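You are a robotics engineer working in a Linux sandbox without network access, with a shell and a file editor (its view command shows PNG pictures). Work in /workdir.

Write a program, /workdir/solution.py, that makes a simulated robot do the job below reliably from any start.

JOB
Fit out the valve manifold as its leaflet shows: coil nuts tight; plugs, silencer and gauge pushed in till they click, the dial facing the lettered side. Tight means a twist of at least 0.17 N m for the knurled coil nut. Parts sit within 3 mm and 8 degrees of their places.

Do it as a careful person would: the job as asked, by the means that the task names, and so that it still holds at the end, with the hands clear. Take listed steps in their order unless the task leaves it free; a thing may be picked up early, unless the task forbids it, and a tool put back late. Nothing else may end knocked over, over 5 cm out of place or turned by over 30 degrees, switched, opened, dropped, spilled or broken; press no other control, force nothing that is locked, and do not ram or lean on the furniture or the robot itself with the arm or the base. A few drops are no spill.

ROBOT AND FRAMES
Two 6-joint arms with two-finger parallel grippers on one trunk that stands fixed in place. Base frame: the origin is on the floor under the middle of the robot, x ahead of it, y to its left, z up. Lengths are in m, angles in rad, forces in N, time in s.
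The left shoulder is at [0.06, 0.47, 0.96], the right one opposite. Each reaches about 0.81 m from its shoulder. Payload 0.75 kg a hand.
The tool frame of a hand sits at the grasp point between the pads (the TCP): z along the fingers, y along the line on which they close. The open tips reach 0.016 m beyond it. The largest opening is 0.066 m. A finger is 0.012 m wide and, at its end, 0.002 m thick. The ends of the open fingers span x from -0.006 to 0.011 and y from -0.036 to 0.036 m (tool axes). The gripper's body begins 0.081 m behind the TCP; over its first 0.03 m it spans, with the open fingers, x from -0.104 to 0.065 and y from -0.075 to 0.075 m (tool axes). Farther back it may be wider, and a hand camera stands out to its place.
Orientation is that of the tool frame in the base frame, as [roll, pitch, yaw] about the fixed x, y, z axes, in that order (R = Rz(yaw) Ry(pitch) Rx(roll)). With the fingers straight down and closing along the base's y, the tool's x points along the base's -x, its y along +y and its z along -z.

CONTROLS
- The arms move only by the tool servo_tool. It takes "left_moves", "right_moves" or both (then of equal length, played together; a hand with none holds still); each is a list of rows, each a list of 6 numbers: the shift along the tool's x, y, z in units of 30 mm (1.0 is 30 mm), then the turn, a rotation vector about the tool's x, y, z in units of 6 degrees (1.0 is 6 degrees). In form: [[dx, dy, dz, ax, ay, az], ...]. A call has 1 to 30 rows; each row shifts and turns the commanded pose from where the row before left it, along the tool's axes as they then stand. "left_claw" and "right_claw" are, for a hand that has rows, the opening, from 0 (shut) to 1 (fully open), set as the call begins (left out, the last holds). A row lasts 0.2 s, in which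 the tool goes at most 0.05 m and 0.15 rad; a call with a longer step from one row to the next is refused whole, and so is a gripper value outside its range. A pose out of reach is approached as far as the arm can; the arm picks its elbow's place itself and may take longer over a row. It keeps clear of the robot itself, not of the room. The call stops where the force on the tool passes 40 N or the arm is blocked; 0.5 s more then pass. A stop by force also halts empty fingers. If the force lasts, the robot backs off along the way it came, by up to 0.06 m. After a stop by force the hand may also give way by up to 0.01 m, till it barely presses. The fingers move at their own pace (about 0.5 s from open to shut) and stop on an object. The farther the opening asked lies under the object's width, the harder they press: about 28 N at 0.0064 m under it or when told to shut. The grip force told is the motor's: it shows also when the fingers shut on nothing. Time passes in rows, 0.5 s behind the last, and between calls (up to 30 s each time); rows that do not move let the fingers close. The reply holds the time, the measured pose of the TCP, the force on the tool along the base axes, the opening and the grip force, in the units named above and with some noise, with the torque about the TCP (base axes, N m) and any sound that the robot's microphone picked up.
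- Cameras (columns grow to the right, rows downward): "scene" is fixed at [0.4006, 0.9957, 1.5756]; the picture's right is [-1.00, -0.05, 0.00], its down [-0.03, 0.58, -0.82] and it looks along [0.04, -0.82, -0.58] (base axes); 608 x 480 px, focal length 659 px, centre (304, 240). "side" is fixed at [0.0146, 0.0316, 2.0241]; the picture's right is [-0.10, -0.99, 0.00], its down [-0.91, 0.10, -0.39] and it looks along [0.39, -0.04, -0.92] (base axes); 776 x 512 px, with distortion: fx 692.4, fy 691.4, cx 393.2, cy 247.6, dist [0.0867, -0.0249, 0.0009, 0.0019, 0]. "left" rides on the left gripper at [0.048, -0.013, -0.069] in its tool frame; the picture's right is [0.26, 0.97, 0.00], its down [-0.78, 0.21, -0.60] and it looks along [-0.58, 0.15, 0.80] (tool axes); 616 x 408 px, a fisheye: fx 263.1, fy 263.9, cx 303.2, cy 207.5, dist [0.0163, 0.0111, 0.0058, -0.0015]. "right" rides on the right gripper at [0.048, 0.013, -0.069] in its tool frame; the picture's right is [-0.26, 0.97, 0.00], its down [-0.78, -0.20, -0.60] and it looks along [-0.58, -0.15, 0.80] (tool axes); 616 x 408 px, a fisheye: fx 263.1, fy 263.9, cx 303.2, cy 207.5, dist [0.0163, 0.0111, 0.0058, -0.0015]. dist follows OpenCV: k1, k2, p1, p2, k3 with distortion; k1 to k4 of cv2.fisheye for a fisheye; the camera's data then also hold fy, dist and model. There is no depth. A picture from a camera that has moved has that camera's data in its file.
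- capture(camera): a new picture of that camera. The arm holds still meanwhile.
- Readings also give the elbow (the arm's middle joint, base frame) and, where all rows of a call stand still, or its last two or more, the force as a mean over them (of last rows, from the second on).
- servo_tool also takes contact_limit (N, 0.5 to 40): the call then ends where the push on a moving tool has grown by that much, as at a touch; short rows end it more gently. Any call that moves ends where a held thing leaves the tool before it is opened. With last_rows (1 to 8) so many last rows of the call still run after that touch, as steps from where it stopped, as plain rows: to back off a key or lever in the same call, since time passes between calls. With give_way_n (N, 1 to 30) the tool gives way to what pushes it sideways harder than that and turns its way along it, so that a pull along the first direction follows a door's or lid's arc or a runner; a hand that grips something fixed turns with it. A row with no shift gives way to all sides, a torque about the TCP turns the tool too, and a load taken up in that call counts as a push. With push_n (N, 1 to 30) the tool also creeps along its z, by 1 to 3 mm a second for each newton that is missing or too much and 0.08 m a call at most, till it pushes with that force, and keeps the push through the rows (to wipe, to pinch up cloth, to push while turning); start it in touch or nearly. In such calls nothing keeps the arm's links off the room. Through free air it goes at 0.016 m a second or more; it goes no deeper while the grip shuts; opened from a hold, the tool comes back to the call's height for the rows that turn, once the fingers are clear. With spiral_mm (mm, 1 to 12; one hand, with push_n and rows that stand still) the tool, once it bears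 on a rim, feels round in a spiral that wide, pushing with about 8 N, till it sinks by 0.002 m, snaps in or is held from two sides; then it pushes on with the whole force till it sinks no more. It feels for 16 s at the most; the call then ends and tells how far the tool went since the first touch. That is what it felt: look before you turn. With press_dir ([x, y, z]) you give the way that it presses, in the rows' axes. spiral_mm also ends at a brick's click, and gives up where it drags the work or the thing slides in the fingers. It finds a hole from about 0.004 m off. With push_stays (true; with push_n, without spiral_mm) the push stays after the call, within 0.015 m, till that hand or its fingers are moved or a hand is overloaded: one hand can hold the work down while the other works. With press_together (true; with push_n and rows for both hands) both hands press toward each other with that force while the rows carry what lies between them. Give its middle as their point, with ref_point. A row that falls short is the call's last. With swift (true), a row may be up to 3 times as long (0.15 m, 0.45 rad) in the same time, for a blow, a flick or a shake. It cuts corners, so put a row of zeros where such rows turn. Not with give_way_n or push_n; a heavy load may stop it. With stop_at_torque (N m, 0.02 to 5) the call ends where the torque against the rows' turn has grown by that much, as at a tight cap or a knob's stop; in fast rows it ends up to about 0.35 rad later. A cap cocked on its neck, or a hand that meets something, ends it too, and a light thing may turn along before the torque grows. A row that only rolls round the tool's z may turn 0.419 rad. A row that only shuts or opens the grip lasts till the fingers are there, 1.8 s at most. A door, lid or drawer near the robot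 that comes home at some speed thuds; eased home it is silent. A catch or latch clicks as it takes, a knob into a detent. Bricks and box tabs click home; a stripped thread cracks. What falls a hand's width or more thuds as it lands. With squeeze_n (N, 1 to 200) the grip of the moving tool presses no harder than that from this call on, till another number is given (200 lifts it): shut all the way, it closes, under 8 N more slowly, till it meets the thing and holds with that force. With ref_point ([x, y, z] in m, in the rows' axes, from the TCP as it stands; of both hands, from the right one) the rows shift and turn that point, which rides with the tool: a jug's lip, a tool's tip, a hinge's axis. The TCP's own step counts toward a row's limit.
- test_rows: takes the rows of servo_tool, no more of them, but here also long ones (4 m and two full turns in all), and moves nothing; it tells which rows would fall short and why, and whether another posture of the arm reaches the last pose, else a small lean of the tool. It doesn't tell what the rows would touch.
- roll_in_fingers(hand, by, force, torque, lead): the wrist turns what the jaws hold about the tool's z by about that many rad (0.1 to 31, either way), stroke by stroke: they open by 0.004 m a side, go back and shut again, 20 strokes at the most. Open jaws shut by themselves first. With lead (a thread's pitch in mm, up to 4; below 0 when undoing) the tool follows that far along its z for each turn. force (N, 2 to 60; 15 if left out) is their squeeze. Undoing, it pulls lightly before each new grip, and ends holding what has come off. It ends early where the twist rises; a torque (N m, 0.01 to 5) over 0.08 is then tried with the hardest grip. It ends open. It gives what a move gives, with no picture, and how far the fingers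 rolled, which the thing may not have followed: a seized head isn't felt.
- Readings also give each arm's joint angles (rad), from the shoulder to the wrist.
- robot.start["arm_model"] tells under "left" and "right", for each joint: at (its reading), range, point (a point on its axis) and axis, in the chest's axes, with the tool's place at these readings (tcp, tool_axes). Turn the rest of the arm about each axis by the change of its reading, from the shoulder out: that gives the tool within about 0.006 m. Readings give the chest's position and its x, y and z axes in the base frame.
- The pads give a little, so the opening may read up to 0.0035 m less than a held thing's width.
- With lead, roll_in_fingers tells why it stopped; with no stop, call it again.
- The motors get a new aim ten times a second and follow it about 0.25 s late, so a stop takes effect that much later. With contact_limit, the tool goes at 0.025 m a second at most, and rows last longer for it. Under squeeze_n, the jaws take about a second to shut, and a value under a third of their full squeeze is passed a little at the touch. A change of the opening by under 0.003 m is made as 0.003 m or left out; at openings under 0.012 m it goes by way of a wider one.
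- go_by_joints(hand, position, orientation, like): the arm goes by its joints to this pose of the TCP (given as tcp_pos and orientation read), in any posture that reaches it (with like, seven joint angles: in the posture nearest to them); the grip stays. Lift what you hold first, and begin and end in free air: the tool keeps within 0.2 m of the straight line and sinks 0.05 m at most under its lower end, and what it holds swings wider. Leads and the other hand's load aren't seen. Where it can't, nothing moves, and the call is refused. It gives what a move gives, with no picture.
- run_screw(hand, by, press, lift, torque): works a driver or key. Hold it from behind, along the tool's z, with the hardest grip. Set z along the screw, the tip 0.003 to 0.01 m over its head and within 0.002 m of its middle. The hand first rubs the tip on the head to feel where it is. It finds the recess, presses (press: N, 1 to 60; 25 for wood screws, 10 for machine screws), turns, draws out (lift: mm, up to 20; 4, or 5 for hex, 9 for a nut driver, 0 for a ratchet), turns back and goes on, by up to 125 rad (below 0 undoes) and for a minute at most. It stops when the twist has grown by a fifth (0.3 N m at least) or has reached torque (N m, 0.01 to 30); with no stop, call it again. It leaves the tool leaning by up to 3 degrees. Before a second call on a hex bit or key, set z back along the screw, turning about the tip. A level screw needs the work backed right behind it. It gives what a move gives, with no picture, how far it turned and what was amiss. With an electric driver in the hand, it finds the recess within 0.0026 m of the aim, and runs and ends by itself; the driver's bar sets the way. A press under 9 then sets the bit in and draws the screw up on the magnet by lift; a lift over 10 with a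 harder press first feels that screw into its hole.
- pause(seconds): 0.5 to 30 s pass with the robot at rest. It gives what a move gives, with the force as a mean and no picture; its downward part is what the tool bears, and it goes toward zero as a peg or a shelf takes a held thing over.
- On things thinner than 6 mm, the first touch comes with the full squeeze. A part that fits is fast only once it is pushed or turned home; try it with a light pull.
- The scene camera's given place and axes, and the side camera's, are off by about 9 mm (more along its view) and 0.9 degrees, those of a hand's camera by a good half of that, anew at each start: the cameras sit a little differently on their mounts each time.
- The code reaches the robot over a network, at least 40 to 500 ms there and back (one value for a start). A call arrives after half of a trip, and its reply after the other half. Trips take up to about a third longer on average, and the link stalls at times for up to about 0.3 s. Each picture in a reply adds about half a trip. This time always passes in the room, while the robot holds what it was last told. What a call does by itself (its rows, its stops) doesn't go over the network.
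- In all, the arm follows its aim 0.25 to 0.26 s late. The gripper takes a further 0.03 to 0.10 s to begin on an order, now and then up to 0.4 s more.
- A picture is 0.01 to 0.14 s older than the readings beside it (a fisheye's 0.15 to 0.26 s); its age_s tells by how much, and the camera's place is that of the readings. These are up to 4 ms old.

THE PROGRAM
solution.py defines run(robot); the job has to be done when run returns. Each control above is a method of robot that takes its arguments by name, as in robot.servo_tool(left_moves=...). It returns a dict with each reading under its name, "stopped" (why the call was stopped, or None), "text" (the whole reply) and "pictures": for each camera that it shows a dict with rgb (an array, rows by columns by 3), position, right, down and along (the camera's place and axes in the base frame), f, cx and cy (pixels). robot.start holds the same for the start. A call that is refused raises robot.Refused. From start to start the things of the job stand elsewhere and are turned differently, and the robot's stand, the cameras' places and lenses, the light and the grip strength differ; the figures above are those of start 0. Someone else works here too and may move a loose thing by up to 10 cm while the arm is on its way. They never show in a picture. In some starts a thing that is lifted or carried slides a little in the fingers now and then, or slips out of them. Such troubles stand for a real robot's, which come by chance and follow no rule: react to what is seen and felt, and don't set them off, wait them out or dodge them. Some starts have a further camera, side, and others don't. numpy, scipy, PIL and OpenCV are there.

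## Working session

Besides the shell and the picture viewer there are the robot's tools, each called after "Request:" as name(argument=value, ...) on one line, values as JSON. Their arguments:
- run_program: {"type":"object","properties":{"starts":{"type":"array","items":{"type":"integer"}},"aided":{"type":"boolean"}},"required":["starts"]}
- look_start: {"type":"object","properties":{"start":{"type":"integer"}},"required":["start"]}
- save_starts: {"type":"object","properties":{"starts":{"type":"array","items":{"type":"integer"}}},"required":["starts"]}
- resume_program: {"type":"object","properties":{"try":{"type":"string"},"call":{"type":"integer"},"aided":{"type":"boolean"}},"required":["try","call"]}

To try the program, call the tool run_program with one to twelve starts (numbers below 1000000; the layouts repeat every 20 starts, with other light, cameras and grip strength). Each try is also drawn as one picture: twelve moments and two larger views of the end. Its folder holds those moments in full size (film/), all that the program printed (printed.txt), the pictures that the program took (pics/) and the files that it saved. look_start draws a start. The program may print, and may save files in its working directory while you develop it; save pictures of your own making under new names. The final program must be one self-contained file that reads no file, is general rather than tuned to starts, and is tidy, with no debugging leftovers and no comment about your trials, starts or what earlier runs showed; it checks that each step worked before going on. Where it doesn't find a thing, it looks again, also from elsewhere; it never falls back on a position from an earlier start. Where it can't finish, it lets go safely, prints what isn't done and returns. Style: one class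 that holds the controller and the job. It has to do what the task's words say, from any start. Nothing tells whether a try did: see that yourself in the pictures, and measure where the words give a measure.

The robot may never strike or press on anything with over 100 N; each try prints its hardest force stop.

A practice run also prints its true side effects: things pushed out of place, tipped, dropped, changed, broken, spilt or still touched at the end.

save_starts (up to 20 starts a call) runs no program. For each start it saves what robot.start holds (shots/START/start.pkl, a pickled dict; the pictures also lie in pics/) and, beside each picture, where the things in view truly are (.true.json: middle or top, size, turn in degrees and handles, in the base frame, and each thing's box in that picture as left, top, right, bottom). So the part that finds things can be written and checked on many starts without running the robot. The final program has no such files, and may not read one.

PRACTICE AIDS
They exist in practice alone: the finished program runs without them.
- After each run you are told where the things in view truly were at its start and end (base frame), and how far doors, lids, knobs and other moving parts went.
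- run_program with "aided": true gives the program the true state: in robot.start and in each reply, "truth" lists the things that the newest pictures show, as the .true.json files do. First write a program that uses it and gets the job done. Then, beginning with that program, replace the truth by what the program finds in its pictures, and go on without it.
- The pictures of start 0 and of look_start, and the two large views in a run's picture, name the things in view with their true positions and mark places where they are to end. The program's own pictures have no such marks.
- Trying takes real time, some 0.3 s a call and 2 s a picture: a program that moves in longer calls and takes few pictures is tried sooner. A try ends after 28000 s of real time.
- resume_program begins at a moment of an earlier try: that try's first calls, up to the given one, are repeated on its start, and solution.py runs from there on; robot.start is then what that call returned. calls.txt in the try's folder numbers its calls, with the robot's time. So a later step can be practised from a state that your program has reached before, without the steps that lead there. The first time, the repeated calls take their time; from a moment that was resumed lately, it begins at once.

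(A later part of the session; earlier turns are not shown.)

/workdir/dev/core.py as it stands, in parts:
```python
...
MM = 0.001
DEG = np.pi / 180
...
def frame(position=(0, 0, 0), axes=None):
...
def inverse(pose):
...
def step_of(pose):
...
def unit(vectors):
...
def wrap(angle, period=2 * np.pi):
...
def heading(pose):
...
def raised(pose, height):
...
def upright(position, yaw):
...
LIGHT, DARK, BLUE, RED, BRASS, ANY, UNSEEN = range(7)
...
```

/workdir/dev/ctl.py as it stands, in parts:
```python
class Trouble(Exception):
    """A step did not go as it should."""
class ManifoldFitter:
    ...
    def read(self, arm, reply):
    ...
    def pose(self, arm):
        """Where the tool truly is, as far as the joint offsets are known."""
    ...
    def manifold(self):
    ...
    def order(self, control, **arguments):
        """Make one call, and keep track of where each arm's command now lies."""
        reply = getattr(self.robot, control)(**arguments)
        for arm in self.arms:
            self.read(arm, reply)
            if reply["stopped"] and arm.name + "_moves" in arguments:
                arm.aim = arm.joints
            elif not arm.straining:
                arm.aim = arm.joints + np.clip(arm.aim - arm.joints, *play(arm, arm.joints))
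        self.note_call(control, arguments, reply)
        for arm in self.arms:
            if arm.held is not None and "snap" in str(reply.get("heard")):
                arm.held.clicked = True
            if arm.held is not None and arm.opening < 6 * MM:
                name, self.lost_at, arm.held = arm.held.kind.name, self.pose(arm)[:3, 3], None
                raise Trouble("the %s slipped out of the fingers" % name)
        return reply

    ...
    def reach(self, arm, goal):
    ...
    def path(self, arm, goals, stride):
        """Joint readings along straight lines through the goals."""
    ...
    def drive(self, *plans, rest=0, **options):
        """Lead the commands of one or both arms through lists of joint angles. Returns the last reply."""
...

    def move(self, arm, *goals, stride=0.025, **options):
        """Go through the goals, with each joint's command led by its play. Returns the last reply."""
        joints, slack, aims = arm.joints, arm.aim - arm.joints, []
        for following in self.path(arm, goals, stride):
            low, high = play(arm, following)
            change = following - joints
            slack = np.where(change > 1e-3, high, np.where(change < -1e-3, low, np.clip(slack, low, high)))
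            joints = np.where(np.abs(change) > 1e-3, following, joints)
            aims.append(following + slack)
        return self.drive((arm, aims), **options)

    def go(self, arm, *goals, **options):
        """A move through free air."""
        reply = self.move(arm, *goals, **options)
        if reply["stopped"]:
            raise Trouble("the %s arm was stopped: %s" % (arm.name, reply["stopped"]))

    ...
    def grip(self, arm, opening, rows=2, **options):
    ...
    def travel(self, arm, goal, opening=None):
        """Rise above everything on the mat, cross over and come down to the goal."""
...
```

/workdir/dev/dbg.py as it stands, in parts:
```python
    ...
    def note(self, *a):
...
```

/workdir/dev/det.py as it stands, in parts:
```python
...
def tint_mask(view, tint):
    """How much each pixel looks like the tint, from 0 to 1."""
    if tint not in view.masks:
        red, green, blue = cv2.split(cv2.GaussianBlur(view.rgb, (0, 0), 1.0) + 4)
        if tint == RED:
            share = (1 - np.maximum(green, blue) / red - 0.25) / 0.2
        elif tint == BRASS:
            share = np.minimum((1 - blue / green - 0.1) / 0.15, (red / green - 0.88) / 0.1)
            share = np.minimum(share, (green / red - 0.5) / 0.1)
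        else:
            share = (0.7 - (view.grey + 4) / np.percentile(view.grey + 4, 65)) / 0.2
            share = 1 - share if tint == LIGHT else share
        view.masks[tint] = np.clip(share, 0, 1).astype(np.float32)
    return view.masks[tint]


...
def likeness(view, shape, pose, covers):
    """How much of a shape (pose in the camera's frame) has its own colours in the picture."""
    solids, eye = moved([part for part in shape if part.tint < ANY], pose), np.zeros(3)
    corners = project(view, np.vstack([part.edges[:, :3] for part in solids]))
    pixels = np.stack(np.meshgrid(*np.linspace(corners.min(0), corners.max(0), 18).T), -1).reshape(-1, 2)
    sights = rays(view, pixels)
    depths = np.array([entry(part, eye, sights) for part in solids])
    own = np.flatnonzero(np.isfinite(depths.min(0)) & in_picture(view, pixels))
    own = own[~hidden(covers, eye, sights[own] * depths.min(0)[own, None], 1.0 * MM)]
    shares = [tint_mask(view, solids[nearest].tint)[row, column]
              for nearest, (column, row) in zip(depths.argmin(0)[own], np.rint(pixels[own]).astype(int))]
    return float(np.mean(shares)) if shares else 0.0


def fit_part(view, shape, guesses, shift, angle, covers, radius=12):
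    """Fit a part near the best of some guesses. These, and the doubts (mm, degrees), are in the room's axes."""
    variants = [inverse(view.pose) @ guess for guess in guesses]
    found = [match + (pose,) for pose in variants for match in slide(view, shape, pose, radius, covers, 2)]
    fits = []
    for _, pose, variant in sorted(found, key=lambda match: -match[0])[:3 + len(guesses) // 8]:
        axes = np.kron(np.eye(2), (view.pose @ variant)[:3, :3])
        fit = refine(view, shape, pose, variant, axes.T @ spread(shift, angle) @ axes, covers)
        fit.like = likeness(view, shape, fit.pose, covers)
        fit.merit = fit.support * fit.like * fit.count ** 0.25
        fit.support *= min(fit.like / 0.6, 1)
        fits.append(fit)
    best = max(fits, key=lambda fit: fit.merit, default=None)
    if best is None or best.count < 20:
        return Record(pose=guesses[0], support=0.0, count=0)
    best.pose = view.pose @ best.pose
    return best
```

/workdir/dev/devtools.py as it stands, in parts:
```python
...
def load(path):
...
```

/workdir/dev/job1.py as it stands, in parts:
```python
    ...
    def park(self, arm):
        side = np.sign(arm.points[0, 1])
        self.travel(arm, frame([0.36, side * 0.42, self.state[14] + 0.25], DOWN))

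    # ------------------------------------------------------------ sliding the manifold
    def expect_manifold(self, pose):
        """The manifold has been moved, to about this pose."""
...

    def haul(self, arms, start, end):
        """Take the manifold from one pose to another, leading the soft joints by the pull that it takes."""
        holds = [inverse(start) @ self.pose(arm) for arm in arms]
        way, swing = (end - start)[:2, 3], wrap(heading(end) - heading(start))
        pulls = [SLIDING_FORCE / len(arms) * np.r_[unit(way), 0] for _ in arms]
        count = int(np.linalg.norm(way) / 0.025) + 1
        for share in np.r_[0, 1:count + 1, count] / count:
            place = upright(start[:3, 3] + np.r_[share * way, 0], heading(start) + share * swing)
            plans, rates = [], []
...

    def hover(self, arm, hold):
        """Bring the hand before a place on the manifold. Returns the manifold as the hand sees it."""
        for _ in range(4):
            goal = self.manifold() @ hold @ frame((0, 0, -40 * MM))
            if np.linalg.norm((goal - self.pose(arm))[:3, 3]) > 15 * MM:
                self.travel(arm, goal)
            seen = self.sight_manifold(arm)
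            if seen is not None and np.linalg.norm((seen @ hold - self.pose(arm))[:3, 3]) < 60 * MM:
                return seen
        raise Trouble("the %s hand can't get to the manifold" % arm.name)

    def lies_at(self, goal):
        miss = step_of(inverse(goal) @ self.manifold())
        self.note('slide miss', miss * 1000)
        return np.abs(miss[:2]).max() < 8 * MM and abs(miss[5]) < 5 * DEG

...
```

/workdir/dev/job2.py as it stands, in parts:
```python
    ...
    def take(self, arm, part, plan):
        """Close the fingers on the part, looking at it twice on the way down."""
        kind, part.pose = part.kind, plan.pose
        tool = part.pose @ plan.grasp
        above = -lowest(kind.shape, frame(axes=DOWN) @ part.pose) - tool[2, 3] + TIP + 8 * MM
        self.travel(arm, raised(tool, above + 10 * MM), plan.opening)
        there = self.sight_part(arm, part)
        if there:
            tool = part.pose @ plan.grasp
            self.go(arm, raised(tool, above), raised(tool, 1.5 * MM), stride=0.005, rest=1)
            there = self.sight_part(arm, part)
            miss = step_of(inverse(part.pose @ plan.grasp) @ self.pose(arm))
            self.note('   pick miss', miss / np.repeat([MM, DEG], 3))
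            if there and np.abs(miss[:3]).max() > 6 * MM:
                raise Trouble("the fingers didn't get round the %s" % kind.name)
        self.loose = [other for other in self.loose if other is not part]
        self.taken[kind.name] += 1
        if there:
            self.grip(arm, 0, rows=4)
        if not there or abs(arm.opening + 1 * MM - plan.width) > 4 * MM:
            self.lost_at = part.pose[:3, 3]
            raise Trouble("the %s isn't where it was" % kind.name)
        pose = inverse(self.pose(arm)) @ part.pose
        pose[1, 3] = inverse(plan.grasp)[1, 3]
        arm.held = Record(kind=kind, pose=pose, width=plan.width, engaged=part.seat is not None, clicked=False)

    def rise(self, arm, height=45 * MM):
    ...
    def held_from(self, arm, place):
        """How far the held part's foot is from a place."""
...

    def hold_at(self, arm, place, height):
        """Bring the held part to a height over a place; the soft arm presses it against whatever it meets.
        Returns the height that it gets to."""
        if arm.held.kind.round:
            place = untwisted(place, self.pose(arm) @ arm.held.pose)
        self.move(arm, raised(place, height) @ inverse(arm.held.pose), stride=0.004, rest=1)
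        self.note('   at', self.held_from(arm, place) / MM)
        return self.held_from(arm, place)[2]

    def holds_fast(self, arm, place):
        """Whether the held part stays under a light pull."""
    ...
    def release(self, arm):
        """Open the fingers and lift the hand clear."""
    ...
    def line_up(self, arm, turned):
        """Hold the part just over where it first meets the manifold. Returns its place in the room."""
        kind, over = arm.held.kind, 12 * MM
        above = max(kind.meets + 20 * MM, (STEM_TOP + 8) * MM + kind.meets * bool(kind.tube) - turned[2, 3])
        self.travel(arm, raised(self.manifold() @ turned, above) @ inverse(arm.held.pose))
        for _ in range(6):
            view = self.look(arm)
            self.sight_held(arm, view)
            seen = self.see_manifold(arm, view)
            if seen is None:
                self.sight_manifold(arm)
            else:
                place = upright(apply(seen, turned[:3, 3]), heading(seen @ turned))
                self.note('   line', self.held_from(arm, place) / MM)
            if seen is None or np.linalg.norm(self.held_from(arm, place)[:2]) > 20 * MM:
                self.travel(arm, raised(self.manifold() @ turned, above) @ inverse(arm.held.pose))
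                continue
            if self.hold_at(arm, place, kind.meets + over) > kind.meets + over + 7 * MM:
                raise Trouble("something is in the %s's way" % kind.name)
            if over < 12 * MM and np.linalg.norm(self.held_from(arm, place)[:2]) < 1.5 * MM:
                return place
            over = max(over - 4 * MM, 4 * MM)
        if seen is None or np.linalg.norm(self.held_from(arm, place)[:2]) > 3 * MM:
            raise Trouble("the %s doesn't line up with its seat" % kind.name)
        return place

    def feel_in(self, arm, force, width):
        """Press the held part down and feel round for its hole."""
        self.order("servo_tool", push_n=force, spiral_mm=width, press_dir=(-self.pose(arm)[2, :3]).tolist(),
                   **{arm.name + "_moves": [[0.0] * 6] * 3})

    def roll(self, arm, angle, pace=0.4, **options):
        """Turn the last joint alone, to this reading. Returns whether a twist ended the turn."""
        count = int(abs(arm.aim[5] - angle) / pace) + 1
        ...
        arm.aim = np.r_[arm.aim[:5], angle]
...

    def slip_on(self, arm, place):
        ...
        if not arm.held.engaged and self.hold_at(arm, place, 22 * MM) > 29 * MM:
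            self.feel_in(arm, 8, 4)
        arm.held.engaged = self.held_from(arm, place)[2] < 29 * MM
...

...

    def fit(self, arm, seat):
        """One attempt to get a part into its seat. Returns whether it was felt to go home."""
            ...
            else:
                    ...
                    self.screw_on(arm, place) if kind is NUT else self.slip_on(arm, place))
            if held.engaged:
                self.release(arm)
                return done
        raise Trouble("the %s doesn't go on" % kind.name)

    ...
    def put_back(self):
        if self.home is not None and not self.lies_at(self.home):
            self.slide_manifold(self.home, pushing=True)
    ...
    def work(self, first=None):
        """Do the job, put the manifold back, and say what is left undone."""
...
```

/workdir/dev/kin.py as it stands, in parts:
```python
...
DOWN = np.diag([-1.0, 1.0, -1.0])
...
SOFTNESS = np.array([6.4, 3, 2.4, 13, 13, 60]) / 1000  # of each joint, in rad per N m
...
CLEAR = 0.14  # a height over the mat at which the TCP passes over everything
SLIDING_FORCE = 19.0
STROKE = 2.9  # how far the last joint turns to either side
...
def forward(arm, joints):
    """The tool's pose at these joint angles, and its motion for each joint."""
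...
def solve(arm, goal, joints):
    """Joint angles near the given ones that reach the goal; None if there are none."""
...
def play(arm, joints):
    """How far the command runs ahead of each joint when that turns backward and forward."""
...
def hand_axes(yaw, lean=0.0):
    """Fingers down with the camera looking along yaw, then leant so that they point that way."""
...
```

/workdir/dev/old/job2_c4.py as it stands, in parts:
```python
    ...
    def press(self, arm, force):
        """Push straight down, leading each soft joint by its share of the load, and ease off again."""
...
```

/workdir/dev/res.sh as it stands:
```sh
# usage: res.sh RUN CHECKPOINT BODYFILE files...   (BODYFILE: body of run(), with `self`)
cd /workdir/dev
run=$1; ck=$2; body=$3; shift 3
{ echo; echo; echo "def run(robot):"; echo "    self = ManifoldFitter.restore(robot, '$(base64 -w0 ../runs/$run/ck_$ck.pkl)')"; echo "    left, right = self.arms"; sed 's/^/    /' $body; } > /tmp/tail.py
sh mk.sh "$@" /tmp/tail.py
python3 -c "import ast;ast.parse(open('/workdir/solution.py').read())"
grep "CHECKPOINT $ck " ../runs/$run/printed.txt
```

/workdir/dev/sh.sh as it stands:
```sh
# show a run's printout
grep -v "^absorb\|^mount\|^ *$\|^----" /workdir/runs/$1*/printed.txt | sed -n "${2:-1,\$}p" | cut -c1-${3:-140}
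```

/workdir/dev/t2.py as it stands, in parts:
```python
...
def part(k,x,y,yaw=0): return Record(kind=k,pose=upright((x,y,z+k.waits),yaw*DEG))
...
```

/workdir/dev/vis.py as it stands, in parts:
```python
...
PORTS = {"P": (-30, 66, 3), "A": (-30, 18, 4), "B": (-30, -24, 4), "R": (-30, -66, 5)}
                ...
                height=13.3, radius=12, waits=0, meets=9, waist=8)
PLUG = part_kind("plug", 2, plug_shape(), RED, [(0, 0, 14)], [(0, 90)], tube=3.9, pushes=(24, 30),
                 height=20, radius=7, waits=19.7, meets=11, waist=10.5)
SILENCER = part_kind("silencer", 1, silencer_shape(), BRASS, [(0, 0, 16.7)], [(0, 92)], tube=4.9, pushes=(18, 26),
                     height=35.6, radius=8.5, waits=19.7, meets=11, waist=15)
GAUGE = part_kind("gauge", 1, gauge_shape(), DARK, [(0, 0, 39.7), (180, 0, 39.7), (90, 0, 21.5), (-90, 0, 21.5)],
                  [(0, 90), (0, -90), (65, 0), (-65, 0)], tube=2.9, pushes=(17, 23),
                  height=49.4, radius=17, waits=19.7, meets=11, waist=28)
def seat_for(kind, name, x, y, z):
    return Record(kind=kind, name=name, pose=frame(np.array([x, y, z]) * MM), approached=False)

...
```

View /tmp/g.png

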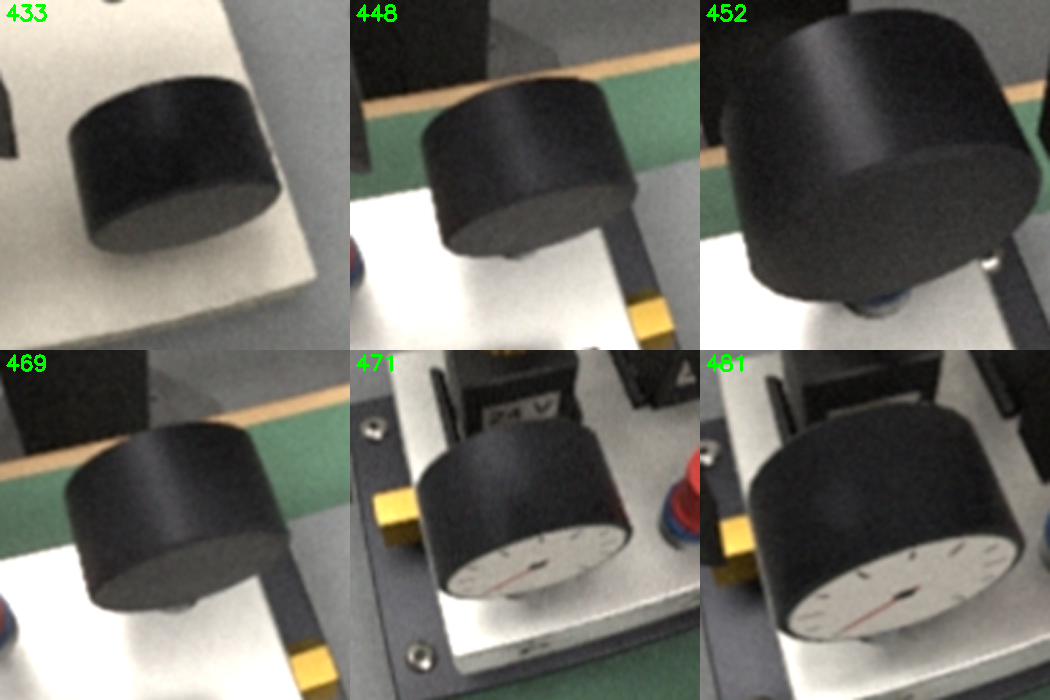

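```bash
cd /workdir/dev; cat > ed.py <<'EOF'
class Ed:
    def __init__(s,f): s.f=f; s.s=open(f).read()
    def rep(s,a,b,cnt=1):
        assert s.s.count(a)==cnt,(a,s.s.count(a)); s.s=s.s.replace(a,b); return s
    def between(s,a,b,new):
        i=s.s.index(a); j=s.s.index(b,i) if b else len(s.s); s.s=s.s[:i]+new+s.s[j:]; return s
    def save(s): open(s.f,'w').write(s.s)
EOF
python3 - <<'EOF'
from ed import Ed
e=Ed('det.py')
e.rep('''            share = 1 - share if tint == LIGHT else share
''','')
e.between('''    shares = [tint_mask(view, solids''','''def fit_part''','''    columns, rows = np.rint(pixels[own]).astype(int).T
    tints, grey = np.array([part.tint for part in solids])[depths.argmin(0)[own]], view.grey[rows, columns] + 4
    shares = np.zeros(len(own))
    for tint in set(tints) - {LIGHT}:
        shares[tints == tint] = tint_mask(view, tint)[rows, columns][tints == tint]
    if np.any(tints == DARK):  # dials and labels are light by comparison with their housings
        lightness = grey / np.median(grey[tints == DARK])
        shares = np.where(tints == LIGHT, np.clip(lightness - 2, 0, 1), shares)
    return float(np.mean(shares)) if len(own) else 0.0


''')
e.rep("np.percentile(view.grey + 4, 65)","np.percentile(view.grey + 4, 70)")
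e.save()

e=Ed('ctl.py')
e.between('''    def move(self''','''    def go(self''','''    def move(self, arm, *goals, stride=0.025, free=False, **options):
        """Go through the goals, with each joint's command led by its play. Returns the last reply.
        In free air, the joints that have come a long way one way end at that edge of their play."""
        joints, slack, run, aims = arm.joints, arm.aim - arm.joints, np.zeros(6), []
        for following in self.path(arm, goals, stride):
            low, high = play(arm, following)
            change = np.where(np.abs(following - joints) > 1e-3, following - joints, 0)
            slack = np.where(change > 0, high, np.where(change < 0, low, np.clip(slack, low, high)))
            joints, run = joints + change, np.where(change * run < 0, change, run + change)
            aims.append(following + slack)
        reply = self.drive((arm, aims), **options)
        if free and not reply["stopped"]:
            arm.aim = np.where(np.abs(run) > 0.01, arm.joints + slack, arm.aim)
        return reply

''')
e.rep("reply = self.move(arm, *goals, **options)","reply = self.move(arm, *goals, free=True, **options)")
e.rep('''                arm.held.clicked = True''','''                arm.held.clicked = True''')
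e.save()

e=Ed('job1.py')
e.between('''    def haul(self''','''    def hover(self''','''    def haul(self, start, end):
        """Take the manifold from one pose to another, leading the soft joints by the pull that it takes."""
        holds = [inverse(start) @ self.pose(arm) for arm in self.arms]
        way, swing = (end - start)[:2, 3], wrap(heading(end) - heading(start))
        force = SLIDING_FORCE + 0.3 * len(self.fitted)
        pulls = [np.r_[force * unit(way), 2.5] for _ in self.arms]
        count = int(np.linalg.norm(way) / 0.02) + 1
        for share in np.r_[0, 1:count + 1, count] / count:
            place = upright(start[:3, 3] + np.r_[share * way, 0], heading(start) + share * swing)
            plans, rates = [], []
            for arm, hold, pull in zip(self.arms, holds, pulls):
                joints = self.reach(arm, place @ hold)
                motion, (low, high) = forward(arm, joints)[1], play(arm, joints)
                lead = np.where(np.linalg.solve(motion, np.r_[way, 0, 0, 0, 0]) > 0, high, low)
                aim = joints + lead + SOFTNESS * (pull @ motion[:3])
                plans.append((arm, np.linspace(arm.aim, aim, 7)[1:]))
                rates.append(motion[:3])
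                arm.straining = True
            if self.drive(*plans)["stopped"]:
                break
            for arm, hold, pull, rate in zip(self.arms, holds, pulls, rates):
                if share == 0:
                    hold[:3, 3] = (inverse(start) @ self.pose(arm))[:3, 3]
                miss = (place @ hold - self.pose(arm))[:3, 3]
                pull[:2] += 0.6 * np.linalg.solve((rate * SOFTNESS @ rate.T)[:2, :2] + 0.5 * MM * np.eye(2), miss[:2])
                pull[:2] /= max(1, np.linalg.norm(pull[:2]) / (1.6 * force))
                pull[2] = np.clip(pull[2] + 0.5 * miss[2] / MM, 0, 6)
                self.note('   miss', miss * 1000, 'pull', pull)
        for arm in self.arms:
            arm.straining = False
        self.drive(*[(arm, np.linspace(arm.aim, arm.joints + play(arm, arm.joints).mean(0), 4)[1:])
                     for arm in self.arms])
        shift = np.mean([self.pose(arm) - start @ hold for arm, hold in zip(self.arms, holds)], 0)[:3, 3]
        self.expect_manifold(frame(shift) @ start)

''')
e.between('''    def lies_at(self''',None,'''    def lies_at(self, goal, within):
        miss = step_of(inverse(goal) @ self.manifold())
        self.note('slide miss', miss * 1000)
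        return np.abs(miss[:2]).max() < within and abs(miss[5]) < 5 * DEG

    def slide_manifold(self, *goals, pushing=False):
        """Slide the manifold through these poses with both hands: by the fitting at either end,
        or pushing with the fingers astride its two near corners."""
        if pushing:
            opening, within = 24 * MM, 15 * MM
            holds = [frame(np.array([-55, side * 93, 35]) * MM, hand_axes(-side * np.pi / 4, 35 * DEG))
                     for side in (1, -1)]
        else:
            opening, within = 34 * MM, 8 * MM
            holds = [frame(np.array([x, y + side * 3, 60]) * MM, hand_axes(-side * np.pi / 2, 35 * DEG))
                     for (x, y, _), side in ((PORTS["P"], 1), (PORTS["R"], -1))]
        for arm in self.arms:
            self.park(arm)
        goals = list(goals)
        for _ in range(5):
            sights = []
            for arm, hold in zip(self.arms, holds):
                self.grip(arm, opening)
                sights.append(self.hover(arm, hold))
                if self.lies_at(goals[-1], within):
                    return
            for arm, hold, seen in zip(self.arms, holds, sights):
                self.go(arm, seen @ hold @ frame((0, 0, -15 * MM)), seen @ hold, stride=0.008)
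                if not pushing:
                    self.grip(arm, 0)
            while pushing or all(12 * MM < arm.opening < 23 * MM for arm in self.arms):
                self.haul(self.manifold(), goals[0])
                if len(goals) == 1 or np.linalg.norm((goals[0] - self.manifold())[:2, 3]) > 15 * MM:
                    break
                goals.pop(0)
            for arm in self.arms:
                self.grip(arm, 36 * MM)
                self.go(arm, self.pose(arm) @ frame((0, 0, -40 * MM)))
        raise Trouble("the manifold doesn't slide to its place")
''')
e.rep('''        side = np.sign(arm.points[0, 1])
        self.travel(arm, frame([0.36, side * 0.42, self.state[14] + 0.25], DOWN))
''','''        goal = frame([0.36, np.sign(arm.points[0, 1]) * 0.42, self.state[14] + 0.25], DOWN)
        if np.linalg.norm((goal - self.pose(arm))[:3, 3]) > 30 * MM:
            self.travel(arm, goal)
''')
e.save()
Ed('kin.py').rep("SLIDING_FORCE = 19.0","SLIDING_FORCE = 8.0  # N for each hand, to slide the bare manifold").save()

e=Ed('vis.py')
e.rep("pushes=(24, 30)","pushes=(25, 28, 30)").rep("pushes=(18, 26)","pushes=(22, 24, 30)").rep("pushes=(17, 23)","pushes=(18, 14, 17)")
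e.rep("approached=False)","approached=False, clicked=False)")
e.save()

e=Ed('job2.py')
e.rep('''        self.move(arm, raised(place, height) @ inverse(arm.held.pose), stride=0.004, rest=1)
''','''        self.move(arm, raised(place, height) @ inverse(arm.held.pose), stride=0.004, rest=1, free=free)
''')
e.rep("def hold_at(self, arm, place, height):","def hold_at(self, arm, place, height, free=False):")
e.rep("self.hold_at(arm, place, kind.meets + over) >","self.hold_at(arm, place, kind.meets + over, free=True) >")
e.between('''    def feel_in(self''','''    def roll(self''','''    def press(self, arm, force, spiral=None):
        """Press the held part straight down; with a spiral of so many mm, feel round for its hole first."""
        options = {arm.name + "_moves": [[0.0] * 6] * (3 if spiral else 10), **({"spiral_mm": spiral} if spiral else {})}
        self.order("servo_tool", push_n=force, press_dir=(-self.pose(arm)[2, :3]).tolist(), **options)

''')
e.rep("self.feel_in(arm, 8, 4)","self.press(arm, 8, spiral=4)")
e.between('''        held = arm.held
        if not held.engaged:
            self.feel_in(arm, 12''','''    def fit(self''','''        held, (first, *further) = arm.held, arm.held.kind.pushes
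        if not held.engaged:
            self.press(arm, first if home else 5, spiral=3.5)
            held.engaged = held.clicked or self.held_from(arm, place)[2] < 7 * MM
        for force in further if held.engaged and home else ():
            if not held.clicked and self.held_from(arm, place)[2] > -4 * MM:
                self.press(arm, force)
                self.note('   felt', self.held_from(arm, place) / MM)
        return home and held.engaged and (held.clicked or self.holds_fast(arm, place))

''')
e.rep('''            if held.engaged:
                self.release(arm)
''','''            if held.engaged:
                seat.clicked = held.clicked
                self.release(arm)
''')
e.rep("not self.lies_at(self.home):","not self.lies_at(self.home, 15 * MM):")
e.save()
EOF
grep -n "def check" -A14 job2.py
```

```text
432:    def check(self, arm, seat, done):
433-        """Look at a seat: its part is fitted, or is to be taken hold of again, or isn't there."""
434-        self.loose = [part for part in self.loose if part.seat is not seat]
435-        found = self.sight_seat(arm, seat)
436-        if found is None:
437-            seat.approached = False
438-            self.lost_at = apply(self.manifold(), seat.pose[:3, 3]) if self.lost_at is None else self.lost_at
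439-        elif done and found[2, 3] < 2.3 * MM and (seat.kind.round or abs(heading(found)) < 6 * DEG):
440-            self.fitted.append(seat)
441-        else:
442-            self.loose.append(Record(kind=seat.kind, pose=self.manifold() @ seat.pose @ found, seat=seat))
443-
444-    def fill(self, arm, seat, station):
445-        """One round of work on a seat. Returns whether its part is fitted."""
446-        if np.linalg.norm((station - self.manifold())[:2, 3]) > 25 * MM:
```

```bash
cd /workdir/dev; python3 - <<'EOF'
import pickle,glob,numpy as np
from scipy.spatial.transform import Rotation as R
r=glob.glob('/workdir/runs/023*')[0]; L=pickle.load(open(r+'/log.pkl','rb'))
for i in list(range(14,22))+list(range(57,62)):
    n,kw,o=L[i]
    if n!='servo_tool': continue
    print(i,kw.get('push_n'),kw.get('right_claw'),len(kw['right_moves']),np.round(np.sum(kw['right_moves'],0)[:3]*30,1),np.round(np.array(o['right_tcp_pos'])*1000,1),np.round(o['right_wrist_force']),o['stopped'])
print(L[18][2]['text'][:700])
EOF
```

```text
14 None None 5 [ 4.5 -2.6 31.2] [367.3 -18.3 831.8] [-1. -2. 11.] None
15 5 None 8 [0. 0. 0.] [367.3 -18.3 831.5] [-2. -3.  8.] None
16 12 None 8 [0. 0. 0.] [367.8 -17.8 831.3] [-3. -3. 12.] None
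17 20 None 8 [0. 0. 0.] [369.3 -16.2 830.6] [ 1.  2. 23.] None
18 28 None 8 [0. 0. 0.] [369.7 -16.  830.3] [-2. -3. 32.] None
20 None 0.45454545454545453 2 [0. 0. 0.] [367.6 -19.3 806.5] [ 2.  3. 10.] None
21 None None 4 [  0.4   0.1 -47.8] [363.2 -26.2 824. ] [ 0.  0. -6.] None
57 20 None 8 [0. 0. 0.] [ 366.2 -101.8  824.1] [-3. -1. 24.] None
58 28 None 8 [0. 0. 0.] [ 366.4 -101.6  824. ] [-5. -6. 32.] None
60 None 0.4954545454545454 2 [0. 0. 0.] [ 364.9 -102.1  806.7] [0. 1. 3.] None
61 None None 4 [  3.   1. -45.] [ 360.3 -108.7  828.2] [-0. -0. -5.] None
time: 225.2
left_tcp_pos: [0.3564, 0.416, 1.0027]
left_orientation: [-3.107, -0.006, -3.094]
left_wrist_force: [1.2, -0.6, -0.2]
left_mean force: [1.72, -0.4, -0.52]
left_wrist_torque: [0.0, 0.0, -0.02]
left_gripper_width: 0.0338
left_gripper_force: 0.0
left_joint angles: [0.157, -0.171, 0.0, 1.955, 0.037, 1.358, 0.195]
left_elbow: [0.068, 0.4691, 1.266]
right_tcp_pos: [0.3697, -0.016, 0.8303]
right_orientation: [3.141, 0.009, -2.293]
right_wrist_force: [-2.1, -3.0, 31.9]
right_mean force: [-0.73, -0.78, 29.44]
right_wrist_torque: [-0.49, 0.36, -0.05]
right_gripper_width: 0.0124
right_gripper_force: 33.0
right_joint angles: [0.972, 0.829, 0.0, 1.042, 0.0, 1.264, 0.122]
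right_elbow: [0.2069, 
```

```bash
cd /workdir/dev; python3 - <<'EOF'
from ed import Ed
e=Ed('job2.py')
e.between('''    def press(self''','''    def roll(self''','''    def press(self, arm, force, **options):
        """Press the held part straight down, and take the pressure off again."""
        moves, up = arm.name + "_moves", self.pose(arm)[2, :3]
        self.order("servo_tool", push_n=force, press_dir=(-up).tolist(), **{moves: [[0.0] * 6] * 10}, **options)
        for _ in range(3):
            if arm.force[2] > 7:
                lift = min(arm.force[2] - 3, 35) * MM  # the arm gives about a millimetre for each newton
                self.order("servo_tool", **{moves: [np.r_[up * lift / (90 * MM), 0, 0, 0].tolist()] * 3})

''')
e.rep("spiral=4)","spiral_mm=4)").rep("spiral=3.5)","spiral_mm=3.5)")
e.rep('''engaged=part.seat is not None, clicked=False)''','''engaged=part.seat is not None,
                          clicked=part.seat is not None and part.seat.clicked)''')
e.rep('''            seat.approached = False
''','''            seat.approached = seat.clicked = False
''')
e.save()
EOF
cat > b.py <<'EOF'
self.seats = self.seats[6:]
for s in self.seats: s.clicked = False
self.work(self.fit_all)
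EOF
sh res.sh 029_start31 a b.py job1.py job2.py
```

```text
CHECKPOINT a call 20 clock 588
```

Request:
resume_program(try="029_start31", call=20)

```text
start 31: the program ran to its end; ended at 370 s after 137 calls; force stops 0; side effects: none; picture: runs/030_start31/film.png
truly, at the start (base frame, m): solenoid coil middle [0.572, 0.267, 0.766], turned -20.0 degrees; solenoid coil middle [0.577, 0.193, 0.766], turned -98.0 degrees; solenoid coil middle [0.571, 0.121, 0.766], turned -170.0 degrees; knurled coil nut middle [0.49, 0.26, 0.755], turned -90.0 degrees; knurled coil nut middle [0.49, 0.194, 0.755], turned -90.0 degrees; knurled coil nut middle [0.49, 0.128, 0.755], turned -90.0 degrees; pressure gauge middle [0.59, -0.21, 0.787], turned -90.0 degrees; blanking plug middle [0.52, -0.21, 0.772], turned -90.0 degrees; blanking plug middle [0.52, -0.29, 0.772], turned -90.0 degrees; bronze silencer middle [0.59, -0.29, 0.78], turned -90.0 degrees; valve kit board middle [0.52, -0.03, 0.754], turned -90.0 degrees; valve manifold middle [0.55, -0.03, 0.79], turned -90.0 degrees; fixed jaw middle [0.61, 0.898, 0.751], turned -92.0 degrees; fixed jaw middle [0.61, 0.542, 0.751], turned 92.0 degrees
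truly, at the end (base frame, m): solenoid coil middle [0.573, 0.267, 0.766], turned -20.0 degrees; solenoid coil middle [0.577, 0.193, 0.766], turned -98.0 degrees; solenoid coil middle [0.572, 0.121, 0.766], turned -170.0 degrees; knurled coil nut middle [0.491, 0.26, 0.755], turned -90.0 degrees; knurled coil nut middle [0.491, 0.194, 0.755], turned -90.0 degrees; knurled coil nut middle [0.491, 0.128, 0.755], turned -90.0 degrees; pressure gauge middle [0.52, 0.031, 0.82], turned -90.0 degrees; blanking plug middle [0.52, -0.017, 0.805], turned -58.0 degrees; blanking plug middle [0.52, -0.059, 0.805], turned -75.0 degrees; bronze silencer middle [0.521, -0.101, 0.813], turned -71.0 degrees; sliding jaw middle [0.61, 0.478, 0.751], turned 92.0 degrees; fixed jaw middle [0.61, 0.542, 0.751], turned 92.0 degrees; clamping knob middle [0.697, 0.458, 0.758], turned -90.0 degrees; aluminium billet middle [0.701, 0.54, 0.757], turned 2.0 degrees
[11 -9 -5] w 23.7 g 0 Tz -0.01 
fit050 manifold sup 0.88  325 [554.3  -34.21 745.89] [ 0.12 -0.14  0.81]
absorb 0.64 [  4.77   4.41  -4.06 -10.53  -3.71   9.44] [554.14 -34.29 745.59  13.48]
slide miss [ 1.64 -6.53 -0.41  0.    0.    7.08]
 #136[365] l servo 19  p [359.  421.1 995.3] F [ 4 -1 -5] w 23.7 g 0 Tz 0.03 
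 #137[370] r servo 18  p [ 360.4 -419.6  993.2] F [ 1  1 -6] w 36.6 g 0 Tz 0.04 
------------------------------------------------------------------------------------------------------------------------------------------------------------------------------------------------------------------------------------------------------------------------------------------------------------------------------------------------------------------------------------------------------------------------------------------------------------------------------------------------------------------------------------------------------------------------------------------------------------------------------------------------------------------------------------------------------------------------------------------------------------------------------------------------------------------------------------------------------------------------------------------------------------------------------------------------------------------------------------------------------------------------------------------------------------------------------------------------------------------------------------------------------------------------------------------------------------------------------------------------------------------------------------------------------------------------------------------------------------------------------------------------------------------------------------------------------------------------------------------------------------------------------------------------------------------------------------------------------------------------------------------------------------------------------------------------------------------------------------------------------------------------------------------------------------------------------------------------------------------------------------------------------------------------------------------------------------------------------------------------------------------------------------------------------------------------------------------------------------------------------------------------------------------------------------
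```

```bash
cd /workdir/dev; sh sh.sh 030 '1,$' 400 | sed 's/ stops so far.*N$//; s/stopped in row.*heard/STOP heard/; s/stopped in row.*/STOP/' | grep "push_n\|felt\|SEATED\|pick miss\|   at \|slide miss\|fitting\|putting\|plan" | cut -c1-130;  sh sh.sh 030 '1,$' 100 | tail -42 | head -36
```

```text
slide miss [127.45  37.05   0.33   0.     0.     8.2 ]
slide miss [127.32  36.78  -0.35   0.     0.     6.37]
slide miss [ 1.81  0.8  -0.36  0.    0.   12.42]
plan True 1.79 [ 0.   -0.    0.02  0.    3.14  0.  ] [ 0.52 -0.21  0.76]
   pick miss [-0.23  1.02 -1.27  0.02 -0.16  0.06]
   at [-1.44 -1.64 22.58]
   at [ 0.73  0.19 20.28]
 #46[160] r servo 10 push_n=25.00 spiral_mm=3.50 p [396.5 -47.1 820.6] F [-4 -4  1] w 12.6 g 33 Tz 0.05 STOP heard: snap
SEATED plug in port A [-0.03  0.15 -1.01 -0.64 -0.14 -0.05]
plan True 1.82 [0.   0.   0.02 0.   3.14 0.  ] [ 0.52 -0.29  0.76]
   pick miss [-0.84  2.55 -1.21 -0.05 -0.2  -0.26]
   at [ 0.68 -1.32 23.15]
   at [ 1.61  1.04 19.35]
   at [-0.42 -1.12 14.42]
 #63[202] r servo 10 push_n=25.00 spiral_mm=3.50 p [397.2 -88.4 820.7] F [-3 -2  2] w 12.9 g 33 Tz 0.02 STOP heard: snap
SEATED plug in port B [-0.09  0.1   0.19 -0.48 -0.12  0.89]
plan True 0.57 [0.   0.   0.03 0.   3.14 0.  ] [ 0.59 -0.29  0.76]
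   pick miss [-0.3   0.62 -0.18 -0.16 -0.33 -0.6 ]
   at [ 0.85 -0.08 23.89]
   at [-0.11 -0.7  18.52]
 #78[236] r servo 10 push_n=22.00 spiral_mm=3.50 p [ 399.1 -130.5  821. ] F [1 4 5] w 15.5 g 33 Tz -0.04 STOP heard: snap
SEATED silencer in port R [-0.07  0.23 -0.71  0.27  0.51 -0.01]
plan True 7.29 [-0.   -0.    0.04 -0.    2.97 -0.  ] [ 0.59 -0.21  0.76]
   pick miss [ 0.31 -0.02 -0.55 -0.38 -0.07 -0.28]
   at [-0.05 -1.39 21.75]
   at [ 0.27 -1.14 20.26]
 #93[275] r servo 10 push_n=18.00 spiral_mm=3.50 p [394.    0.8 836.2] F [ -8 -15  -5] w 38.9 g 33 Tz 0.19 STOP heard: snap
SEATED gauge in port P [ 0.18 -0.06 -0.01  0.3   0.71 -0.71]
slide miss [-125.56  -36.95   -0.84    0.      0.     -0.81]
slide miss [-125.12  -36.95   -1.13    0.      0.     -0.48]
slide miss [-125.88  -37.37   -0.7     0.      0.     -2.46]
slide miss [-76.42 -26.59  -0.66   0.     0.    44.16]
slide miss [-76.76 -26.56  -0.56   0.     0.    44.48]
slide miss [ 1.64 -6.53 -0.41  0.    0.    7.08]
slide miss [-76.76 -26.56  -0.56   0.     0.    44.48]
 #120[333] l servo 7  p [416.   37.2 779.2] F [-6  8  4] w 23.7 g 0 Tz 0.13 
 #121[335] r servo 5  p [ 426.4 -150.2  781. ] F [-5 -5  6] w 24.1 g 0 Tz 0.23 
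 #122[337] l servo 6  p [422.3  39.5 780.5] F [-12   6   4] w 24.4 g 2 Tz -0.11 
 #122[337] r servo 6  p [ 430.4 -150.4  782.5] F [-8 -3  4] w 24.4 g 2 Tz 0.07 
   miss [ 0. -0.  0.] pull [8.67 3.06 2.5 ]
   miss [0. 0. 0.] pull [8.67 3.06 2.5 ]
 #123[339] l servo 6  p [438.1  44.5 781.8] F [-15   2   4] w 24.8 g 4 Tz -0.15 
 #123[339] r servo 6  p [ 441.9 -142.2  781.8] F [-22  -7   9] w 25.2 g 4 Tz 0.01 
   miss [ 0.3   0.81 -1.29] pull [8.68 3.3  1.86]
   miss [ 3.03 -2.33  0.65] pull [9.44 2.57 2.83]
 #124[342] l servo 6  p [455.   49.7 782.7] F [-18   7   6] w 24.8 g 4 Tz -0.23 
 #124[342] r servo 6  p [ 458.8 -137.8  782.4] F [-22 -10   8] w 24.8 g 4 Tz 0.02 
   miss [-0.35  1.5  -2.26] pull [8.36 3.86 0.73]
   miss [ 0.6  -0.92  0.06] pull [9.51 2.28 2.86]
 #125[344] l servo 6  p [470.4  56.  782.9] F [-18   6   6] w 24.8 g 4 Tz -0.22 
 #125[344] r servo 6  p [ 474.5 -133.   782.4] F [-20  -8   5] w 25.2 g 4 Tz -0.09 
   miss [ 0.39  1.08 -2.42] pull [8.36 4.17 0.  ]
   miss [-0.65  0.11  0.07] pull [9.3  2.24 2.89]
 #126[346] l servo 6  p [486.4  63.1 781.8] F [-20   7   6] w 24.8 g 4 Tz -0.19 
 #126[346] r servo 6  p [ 487.4 -127.6  782. ] F [-30 -14  10] w 25.9 g 10 Tz 0.04 
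   miss [ 0.57 -0.14 -1.37] pull [8.58 4.05 0.  ]
   miss [0.88 0.5  0.45] pull [9.68 2.54 3.12]
 #127[348] l servo 6  p [501.2  68.1 781.2] F [-24  11   8] w 25.2 g 4 Tz -0.22 
 #127[348] r servo 6  p [ 501.6 -123.2  781.8] F [-32 -19  10] w 25.2 g 8 Tz 0.00 
   miss [ 1.88  0.74 -0.71] pull [9.15 4.05 0.  ]
   miss [1.22 2.   0.65] pull [10.38  3.42  3.44]
 #128[351] l servo 6  p [504.4  69.  780.9] F [-21   8   6] w 24.8 g 4 Tz -0.17 
 #128[351] r servo 6  p [ 505.2 -122.5  782.1] F [-19 -10   5] w 24.8 g 6 Tz 0.19 
   miss [-1.23 -0.16 -0.4 ] pull [8.74 4.16 0.  ]
   miss [-2.37  1.22  0.35] pull [9.69 3.55 3.61]
 #129[352] l servo 3  p [503.7  68.3 780.4] F [-3  2  0] w 23.7 g 0 Tz 0.05 
 #129[352] r servo 3  p [ 505.1 -122.3  782. ] F [-2 -3  2] w 24.8 g 6 Tz -0.04 
 #130[354] l servo 2 claw=0.55 p [504.1  68.5 780.7] F [-2  2 -2] w 35.5 g 0 Tz 0.05 
 #131[355] l servo 2  p [488.   83.5 814.4] F [ 9 -8 -6] w 35.5 g 0 Tz 0.00 
 #132[356] r servo 2 claw=0.55 p [ 505.9 -122.6  782.8] F [ 0 -1 -2] w 36.6 g 0 Tz -0.14 
```

```bash
cd /workdir/dev; sh sh.sh 030 '1,$' 200 | sed 's/ stops so far.*N$//' | awk '/CHECKPOINT gauge/{f=1} f{print} /#116/{exit}' | cut -c1-170 | grep -v "^fit" | tail -32;  sh sh.sh 030 '1,$' 100 | grep -B1 "   miss" | sed -n 1,40p | grep "#" | cut -c1-80
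```

```text
   miss [ 0.3   0.81 -1.29] pull [8.68 3.3  1.86]
   miss [ 3.03 -2.33  0.65] pull [9.44 2.57 2.83]
 #124[342] l servo 6  p [455.   49.7 782.7] F [-18   7   6] w 24.8 g 4 Tz -0.23 
 #124[342] r servo 6  p [ 458.8 -137.8  782.4] F [-22 -10   8] w 24.8 g 4 Tz 0.02 
   miss [-0.35  1.5  -2.26] pull [8.36 3.86 0.73]
   miss [ 0.6  -0.92  0.06] pull [9.51 2.28 2.86]
 #125[344] l servo 6  p [470.4  56.  782.9] F [-18   6   6] w 24.8 g 4 Tz -0.22 
 #125[344] r servo 6  p [ 474.5 -133.   782.4] F [-20  -8   5] w 25.2 g 4 Tz -0.09 
   miss [ 0.39  1.08 -2.42] pull [8.36 4.17 0.  ]
   miss [-0.65  0.11  0.07] pull [9.3  2.24 2.89]
 #126[346] l servo 6  p [486.4  63.1 781.8] F [-20   7   6] w 24.8 g 4 Tz -0.19 
 #126[346] r servo 6  p [ 487.4 -127.6  782. ] F [-30 -14  10] w 25.9 g 10 Tz 0.04 
   miss [ 0.57 -0.14 -1.37] pull [8.58 4.05 0.  ]
   miss [0.88 0.5  0.45] pull [9.68 2.54 3.12]
 #127[348] l servo 6  p [501.2  68.1 781.2] F [-24  11   8] w 25.2 g 4 Tz -0.22 
 #127[348] r servo 6  p [ 501.6 -123.2  781.8] F [-32 -19  10] w 25.2 g 8 Tz 0.00 
   miss [ 1.88  0.74 -0.71] pull [9.15 4.05 0.  ]
   miss [1.22 2.   0.65] pull [10.38  3.42  3.44]
 #128[351] l servo 6  p [504.4  69.  780.9] F [-21   8   6] w 24.8 g 4 Tz -0.17 
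 #128[351] r servo 6  p [ 505.2 -122.5  782.1] F [-19 -10   5] w 24.8 g 6 Tz 0.19 
   miss [-1.23 -0.16 -0.4 ] pull [8.74 4.16 0.  ]
   miss [-2.37  1.22  0.35] pull [9.69 3.55 3.61]
 #129[352] l servo 3  p [503.7  68.3 780.4] F [-3  2  0] w 23.7 g 0 Tz 0.05 
 #129[352] r servo 3  p [ 505.1 -122.3  782. ] F [-2 -3  2] w 24.8 g 6 Tz -0.04 
 #130[354] l servo 2 claw=0.55 p [504.1  68.5 780.7] F [-2  2 -2] w 35.5 g 0 Tz 0.05 
 #131[355] l servo 2  p [488.   83.5 814.4] F [ 9 -8 -6] w 35.5 g 0 Tz 0.00 
 #132[356] r servo 2 claw=0.55 p [ 505.9 -122.6  782.8] F [ 0 -1 -2] w 36.6 g 0 Tz -0.14 
 #133[358] r servo 2  p [ 489.3 -138.8  817.9] F [ 7  4 -7] w 36.6 g 0 Tz -0.07 
 #134[359] l servo 2 claw=0.36 p [486.5  85.3 814.3] F [11 -9 -5] w 23.7 g 0 Tz -0.01 
slide miss [ 1.64 -6.53 -0.41  0.    0.    7.08]
 #136[365] l servo 19  p [359.  421.1 995.3] F [ 4 -1 -5] w 23.7 g 0 Tz 0.03 
 #137[370] r servo 18  p [ 360.4 -419.6  993.2] F [ 1  1 -6] w 36.6 g 0 Tz 0.04 
 #11[80] r servo 6  p [521.5 -93.5 806.5] F [14  2 -9] w 18.5 g 33 Tz -0.25 
 #12[82] r servo 6  p [503.  -94.  806.8] F [23  7 -8] w 18.5 g 33 Tz 0.26 
 #13[84] r servo 6  p [484.8 -94.2 806.9] F [22  7 -7] w 18.5 g 33 Tz 0.21 
 #14[87] r servo 6  p [467.1 -94.1 807.1] F [ 20   8 -10] w 18.5 g 33 Tz 0.21 
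 #15[89] r servo 6  p [448.7 -94.3 807.6] F [21  6 -8] w 18.5 g 33 Tz 0.35 
 #16[91] r servo 6  p [432.7 -93.7 807.6] F [20  5 -8] w 18.5 g 33 Tz 0.37 
 #17[93] r servo 6  p [413.5 -93.9 807.8] F [19  4 -8] w 18.5 g 33 Tz 0.36 
 #18[95] r servo 6  p [394.5 -93.5 808. ] F [18  3 -6] w 18.5 g 33 Tz 0.35 
 #19[97] r servo 6  p [393.8 -93.7 807.8] F [18  3 -7] w 18.5 g 33 Tz 0.22 
 #21[101] r servo 6  p [394.1 -94.1 807.5] F [10 14 -9] w 18.5 g 33 Tz 0.27 
```

```bash
cd /workdir/dev; grep "^ #1[01][0-9]\[" ../runs/030*/printed.txt | sed 's/ stops so far.*N$//' | sed -n 4,22p | cut -c1-150
```

```text
 #105[304] r servo 6  p [ 372.6 -157.2  782.3] F [-5 -4  5] w 23.7 g 0 Tz -0.07 
 #106[307] l servo 6  p [378.3  25.5 781.4] F [-11   3   6] w 24.4 g 3 Tz -0.06 
 #106[307] r servo 6  p [ 377.8 -154.7  785.1] F [-11  -6   3] w 24.1 g 2 Tz 0.05 
 #107[309] l servo 6  p [398.3  32.  782.6] F [-13   7   4] w 24.4 g 3 Tz -0.15 
 #107[309] r servo 6  p [ 395.6 -147.8  784.6] F [-14 -11   3] w 24.8 g 3 Tz 0.06 
 #108[311] l servo 6  p [413.4  35.1 783.3] F [-14   7   6] w 24.8 g 3 Tz -0.18 
 #108[311] r servo 6  p [ 411.9 -144.8  783.5] F [-17 -10   8] w 24.8 g 6 Tz 0.19 
 #109[313] l servo 6  p [423.   36.6 784.7] F [ 0 -3  1] w 23.7 g 0 Tz 0.03 stopped in row 4 (right hand): the held thing left the tool; the commanded
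 #109[313] r servo 6  p [ 426.7 -145.   784.1] F [ 1  3 -1] w 24.1 g 0 Tz 0.04 stopped in row 4 (right hand): the held thing left the tool; the comman
 #110[315] l servo 3  p [422.6  37.1 784.3] F [-2  1 -3] w 23.7 g 0 Tz -0.08 
 #110[315] r servo 3  p [ 426.2 -145.6  783.6] F [ 2  3 -3] w 24.1 g 0 Tz -0.01 
 #111[316] l servo 2 claw=0.55 p [423.8  37.1 784.9] F [ 4 -4 -3] w 35.5 g 0 Tz 0.09 
 #112[318] l servo 2  p [408.2  51.9 821. ] F [ 6 -8 -6] w 35.5 g 0 Tz -0.08 
 #113[320] r servo 2 claw=0.55 p [ 426.3 -146.7  783.8] F [ 0 -3  0] w 36.3 g 0 Tz 0.05 
 #114[321] r servo 6  p [ 426.7 -146.6  784. ] F [ 0 -3  0] w 36.3 g 0 Tz 0.05 
 #115[322] l servo 2 claw=0.36 p [406.4  53.6 821. ] F [ 6 -8 -5] w 23.7 g 0 Tz 0.04 
 #117[325] r servo 2 claw=0.36 p [ 426.4 -145.9  784.1] F [1 2 0] w 24.1 g 0 Tz -0.08 
 #118[329] r servo 17  p [ 409.2 -167.2  804.9] F [-4 -5  5] w 24.1 g 0 Tz 0.20 
```

```bash
cd /workdir/dev; python3 - <<'EOF'
import pickle,glob,numpy as np
np.set_printoptions(precision=2,suppress=True,linewidth=150)
r=glob.glob('/workdir/runs/030*')[0]; L=pickle.load(open(r+'/log.pkl','rb'))
for i in (113,114):
    n,kw,o=L[i]; print(np.array(kw['right_moves']), o['right_joint angles'], o['right_tcp_pos'],o['right_orientation'],o['stopped'], [k for k in o if not k.startswith(('left','right'))])
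print(L[114][2]['text'][-400:])
EOF
```

```text
[[0. 0. 0. 0. 0. 0.]
 [0. 0. 0. 0. 0. 0.]] [0.726, 0.513, 0.0, 2.007, -0.579, 0.012, 0.553] [0.4259, -0.1467, 0.7844] [-3.117, 0.611, -2.384] None ['stopped', 'text', 'time', 'chest position', 'chest axes', 'pictures']
[[-0.16 -0.03 -0.43  0.12 -0.14 -0.02]
 [ 0.05  0.03 -0.22 -0.03  0.06 -0.02]
 [ 0.02  0.02 -0.22 -0.02  0.02  0.  ]
 [ 0.01  0.02 -0.22 -0.03  0.02 -0.  ]
 [ 0.01 -0.06 -0.22 -0.02  0.01  0.04]
 [ 0.01  0.02 -0.22 -0.06  0.   -0.  ]] [0.726, 0.513, 0.0, 2.007, -0.579, 0.012, 0.553] [0.4259, -0.1465, 0.7845] [-3.117, 0.611, -2.382] None ['stopped', 'text', 'time', 'chest position', 'chest axes', 'pictures']
 0.513, 0.0, 2.007, -0.579, 0.012, 0.553]
right_elbow: [0.209, -0.3379, 1.1921]
right hand out of reach, approached as far as the arm can: row 1 (row 1: the arm can't take that pose from this posture; short by 0.018 m and 0.035 rad)
right joints allow a turn about the tool's z of: [6.109, -5.934]
chest position: [-0.0, 0.0001, 0.9599]
chest axes: [[1.0, 0.0, 0.0], [0.0, 1.0, 0.0], [0.0, 0.0, 1.0]]
```

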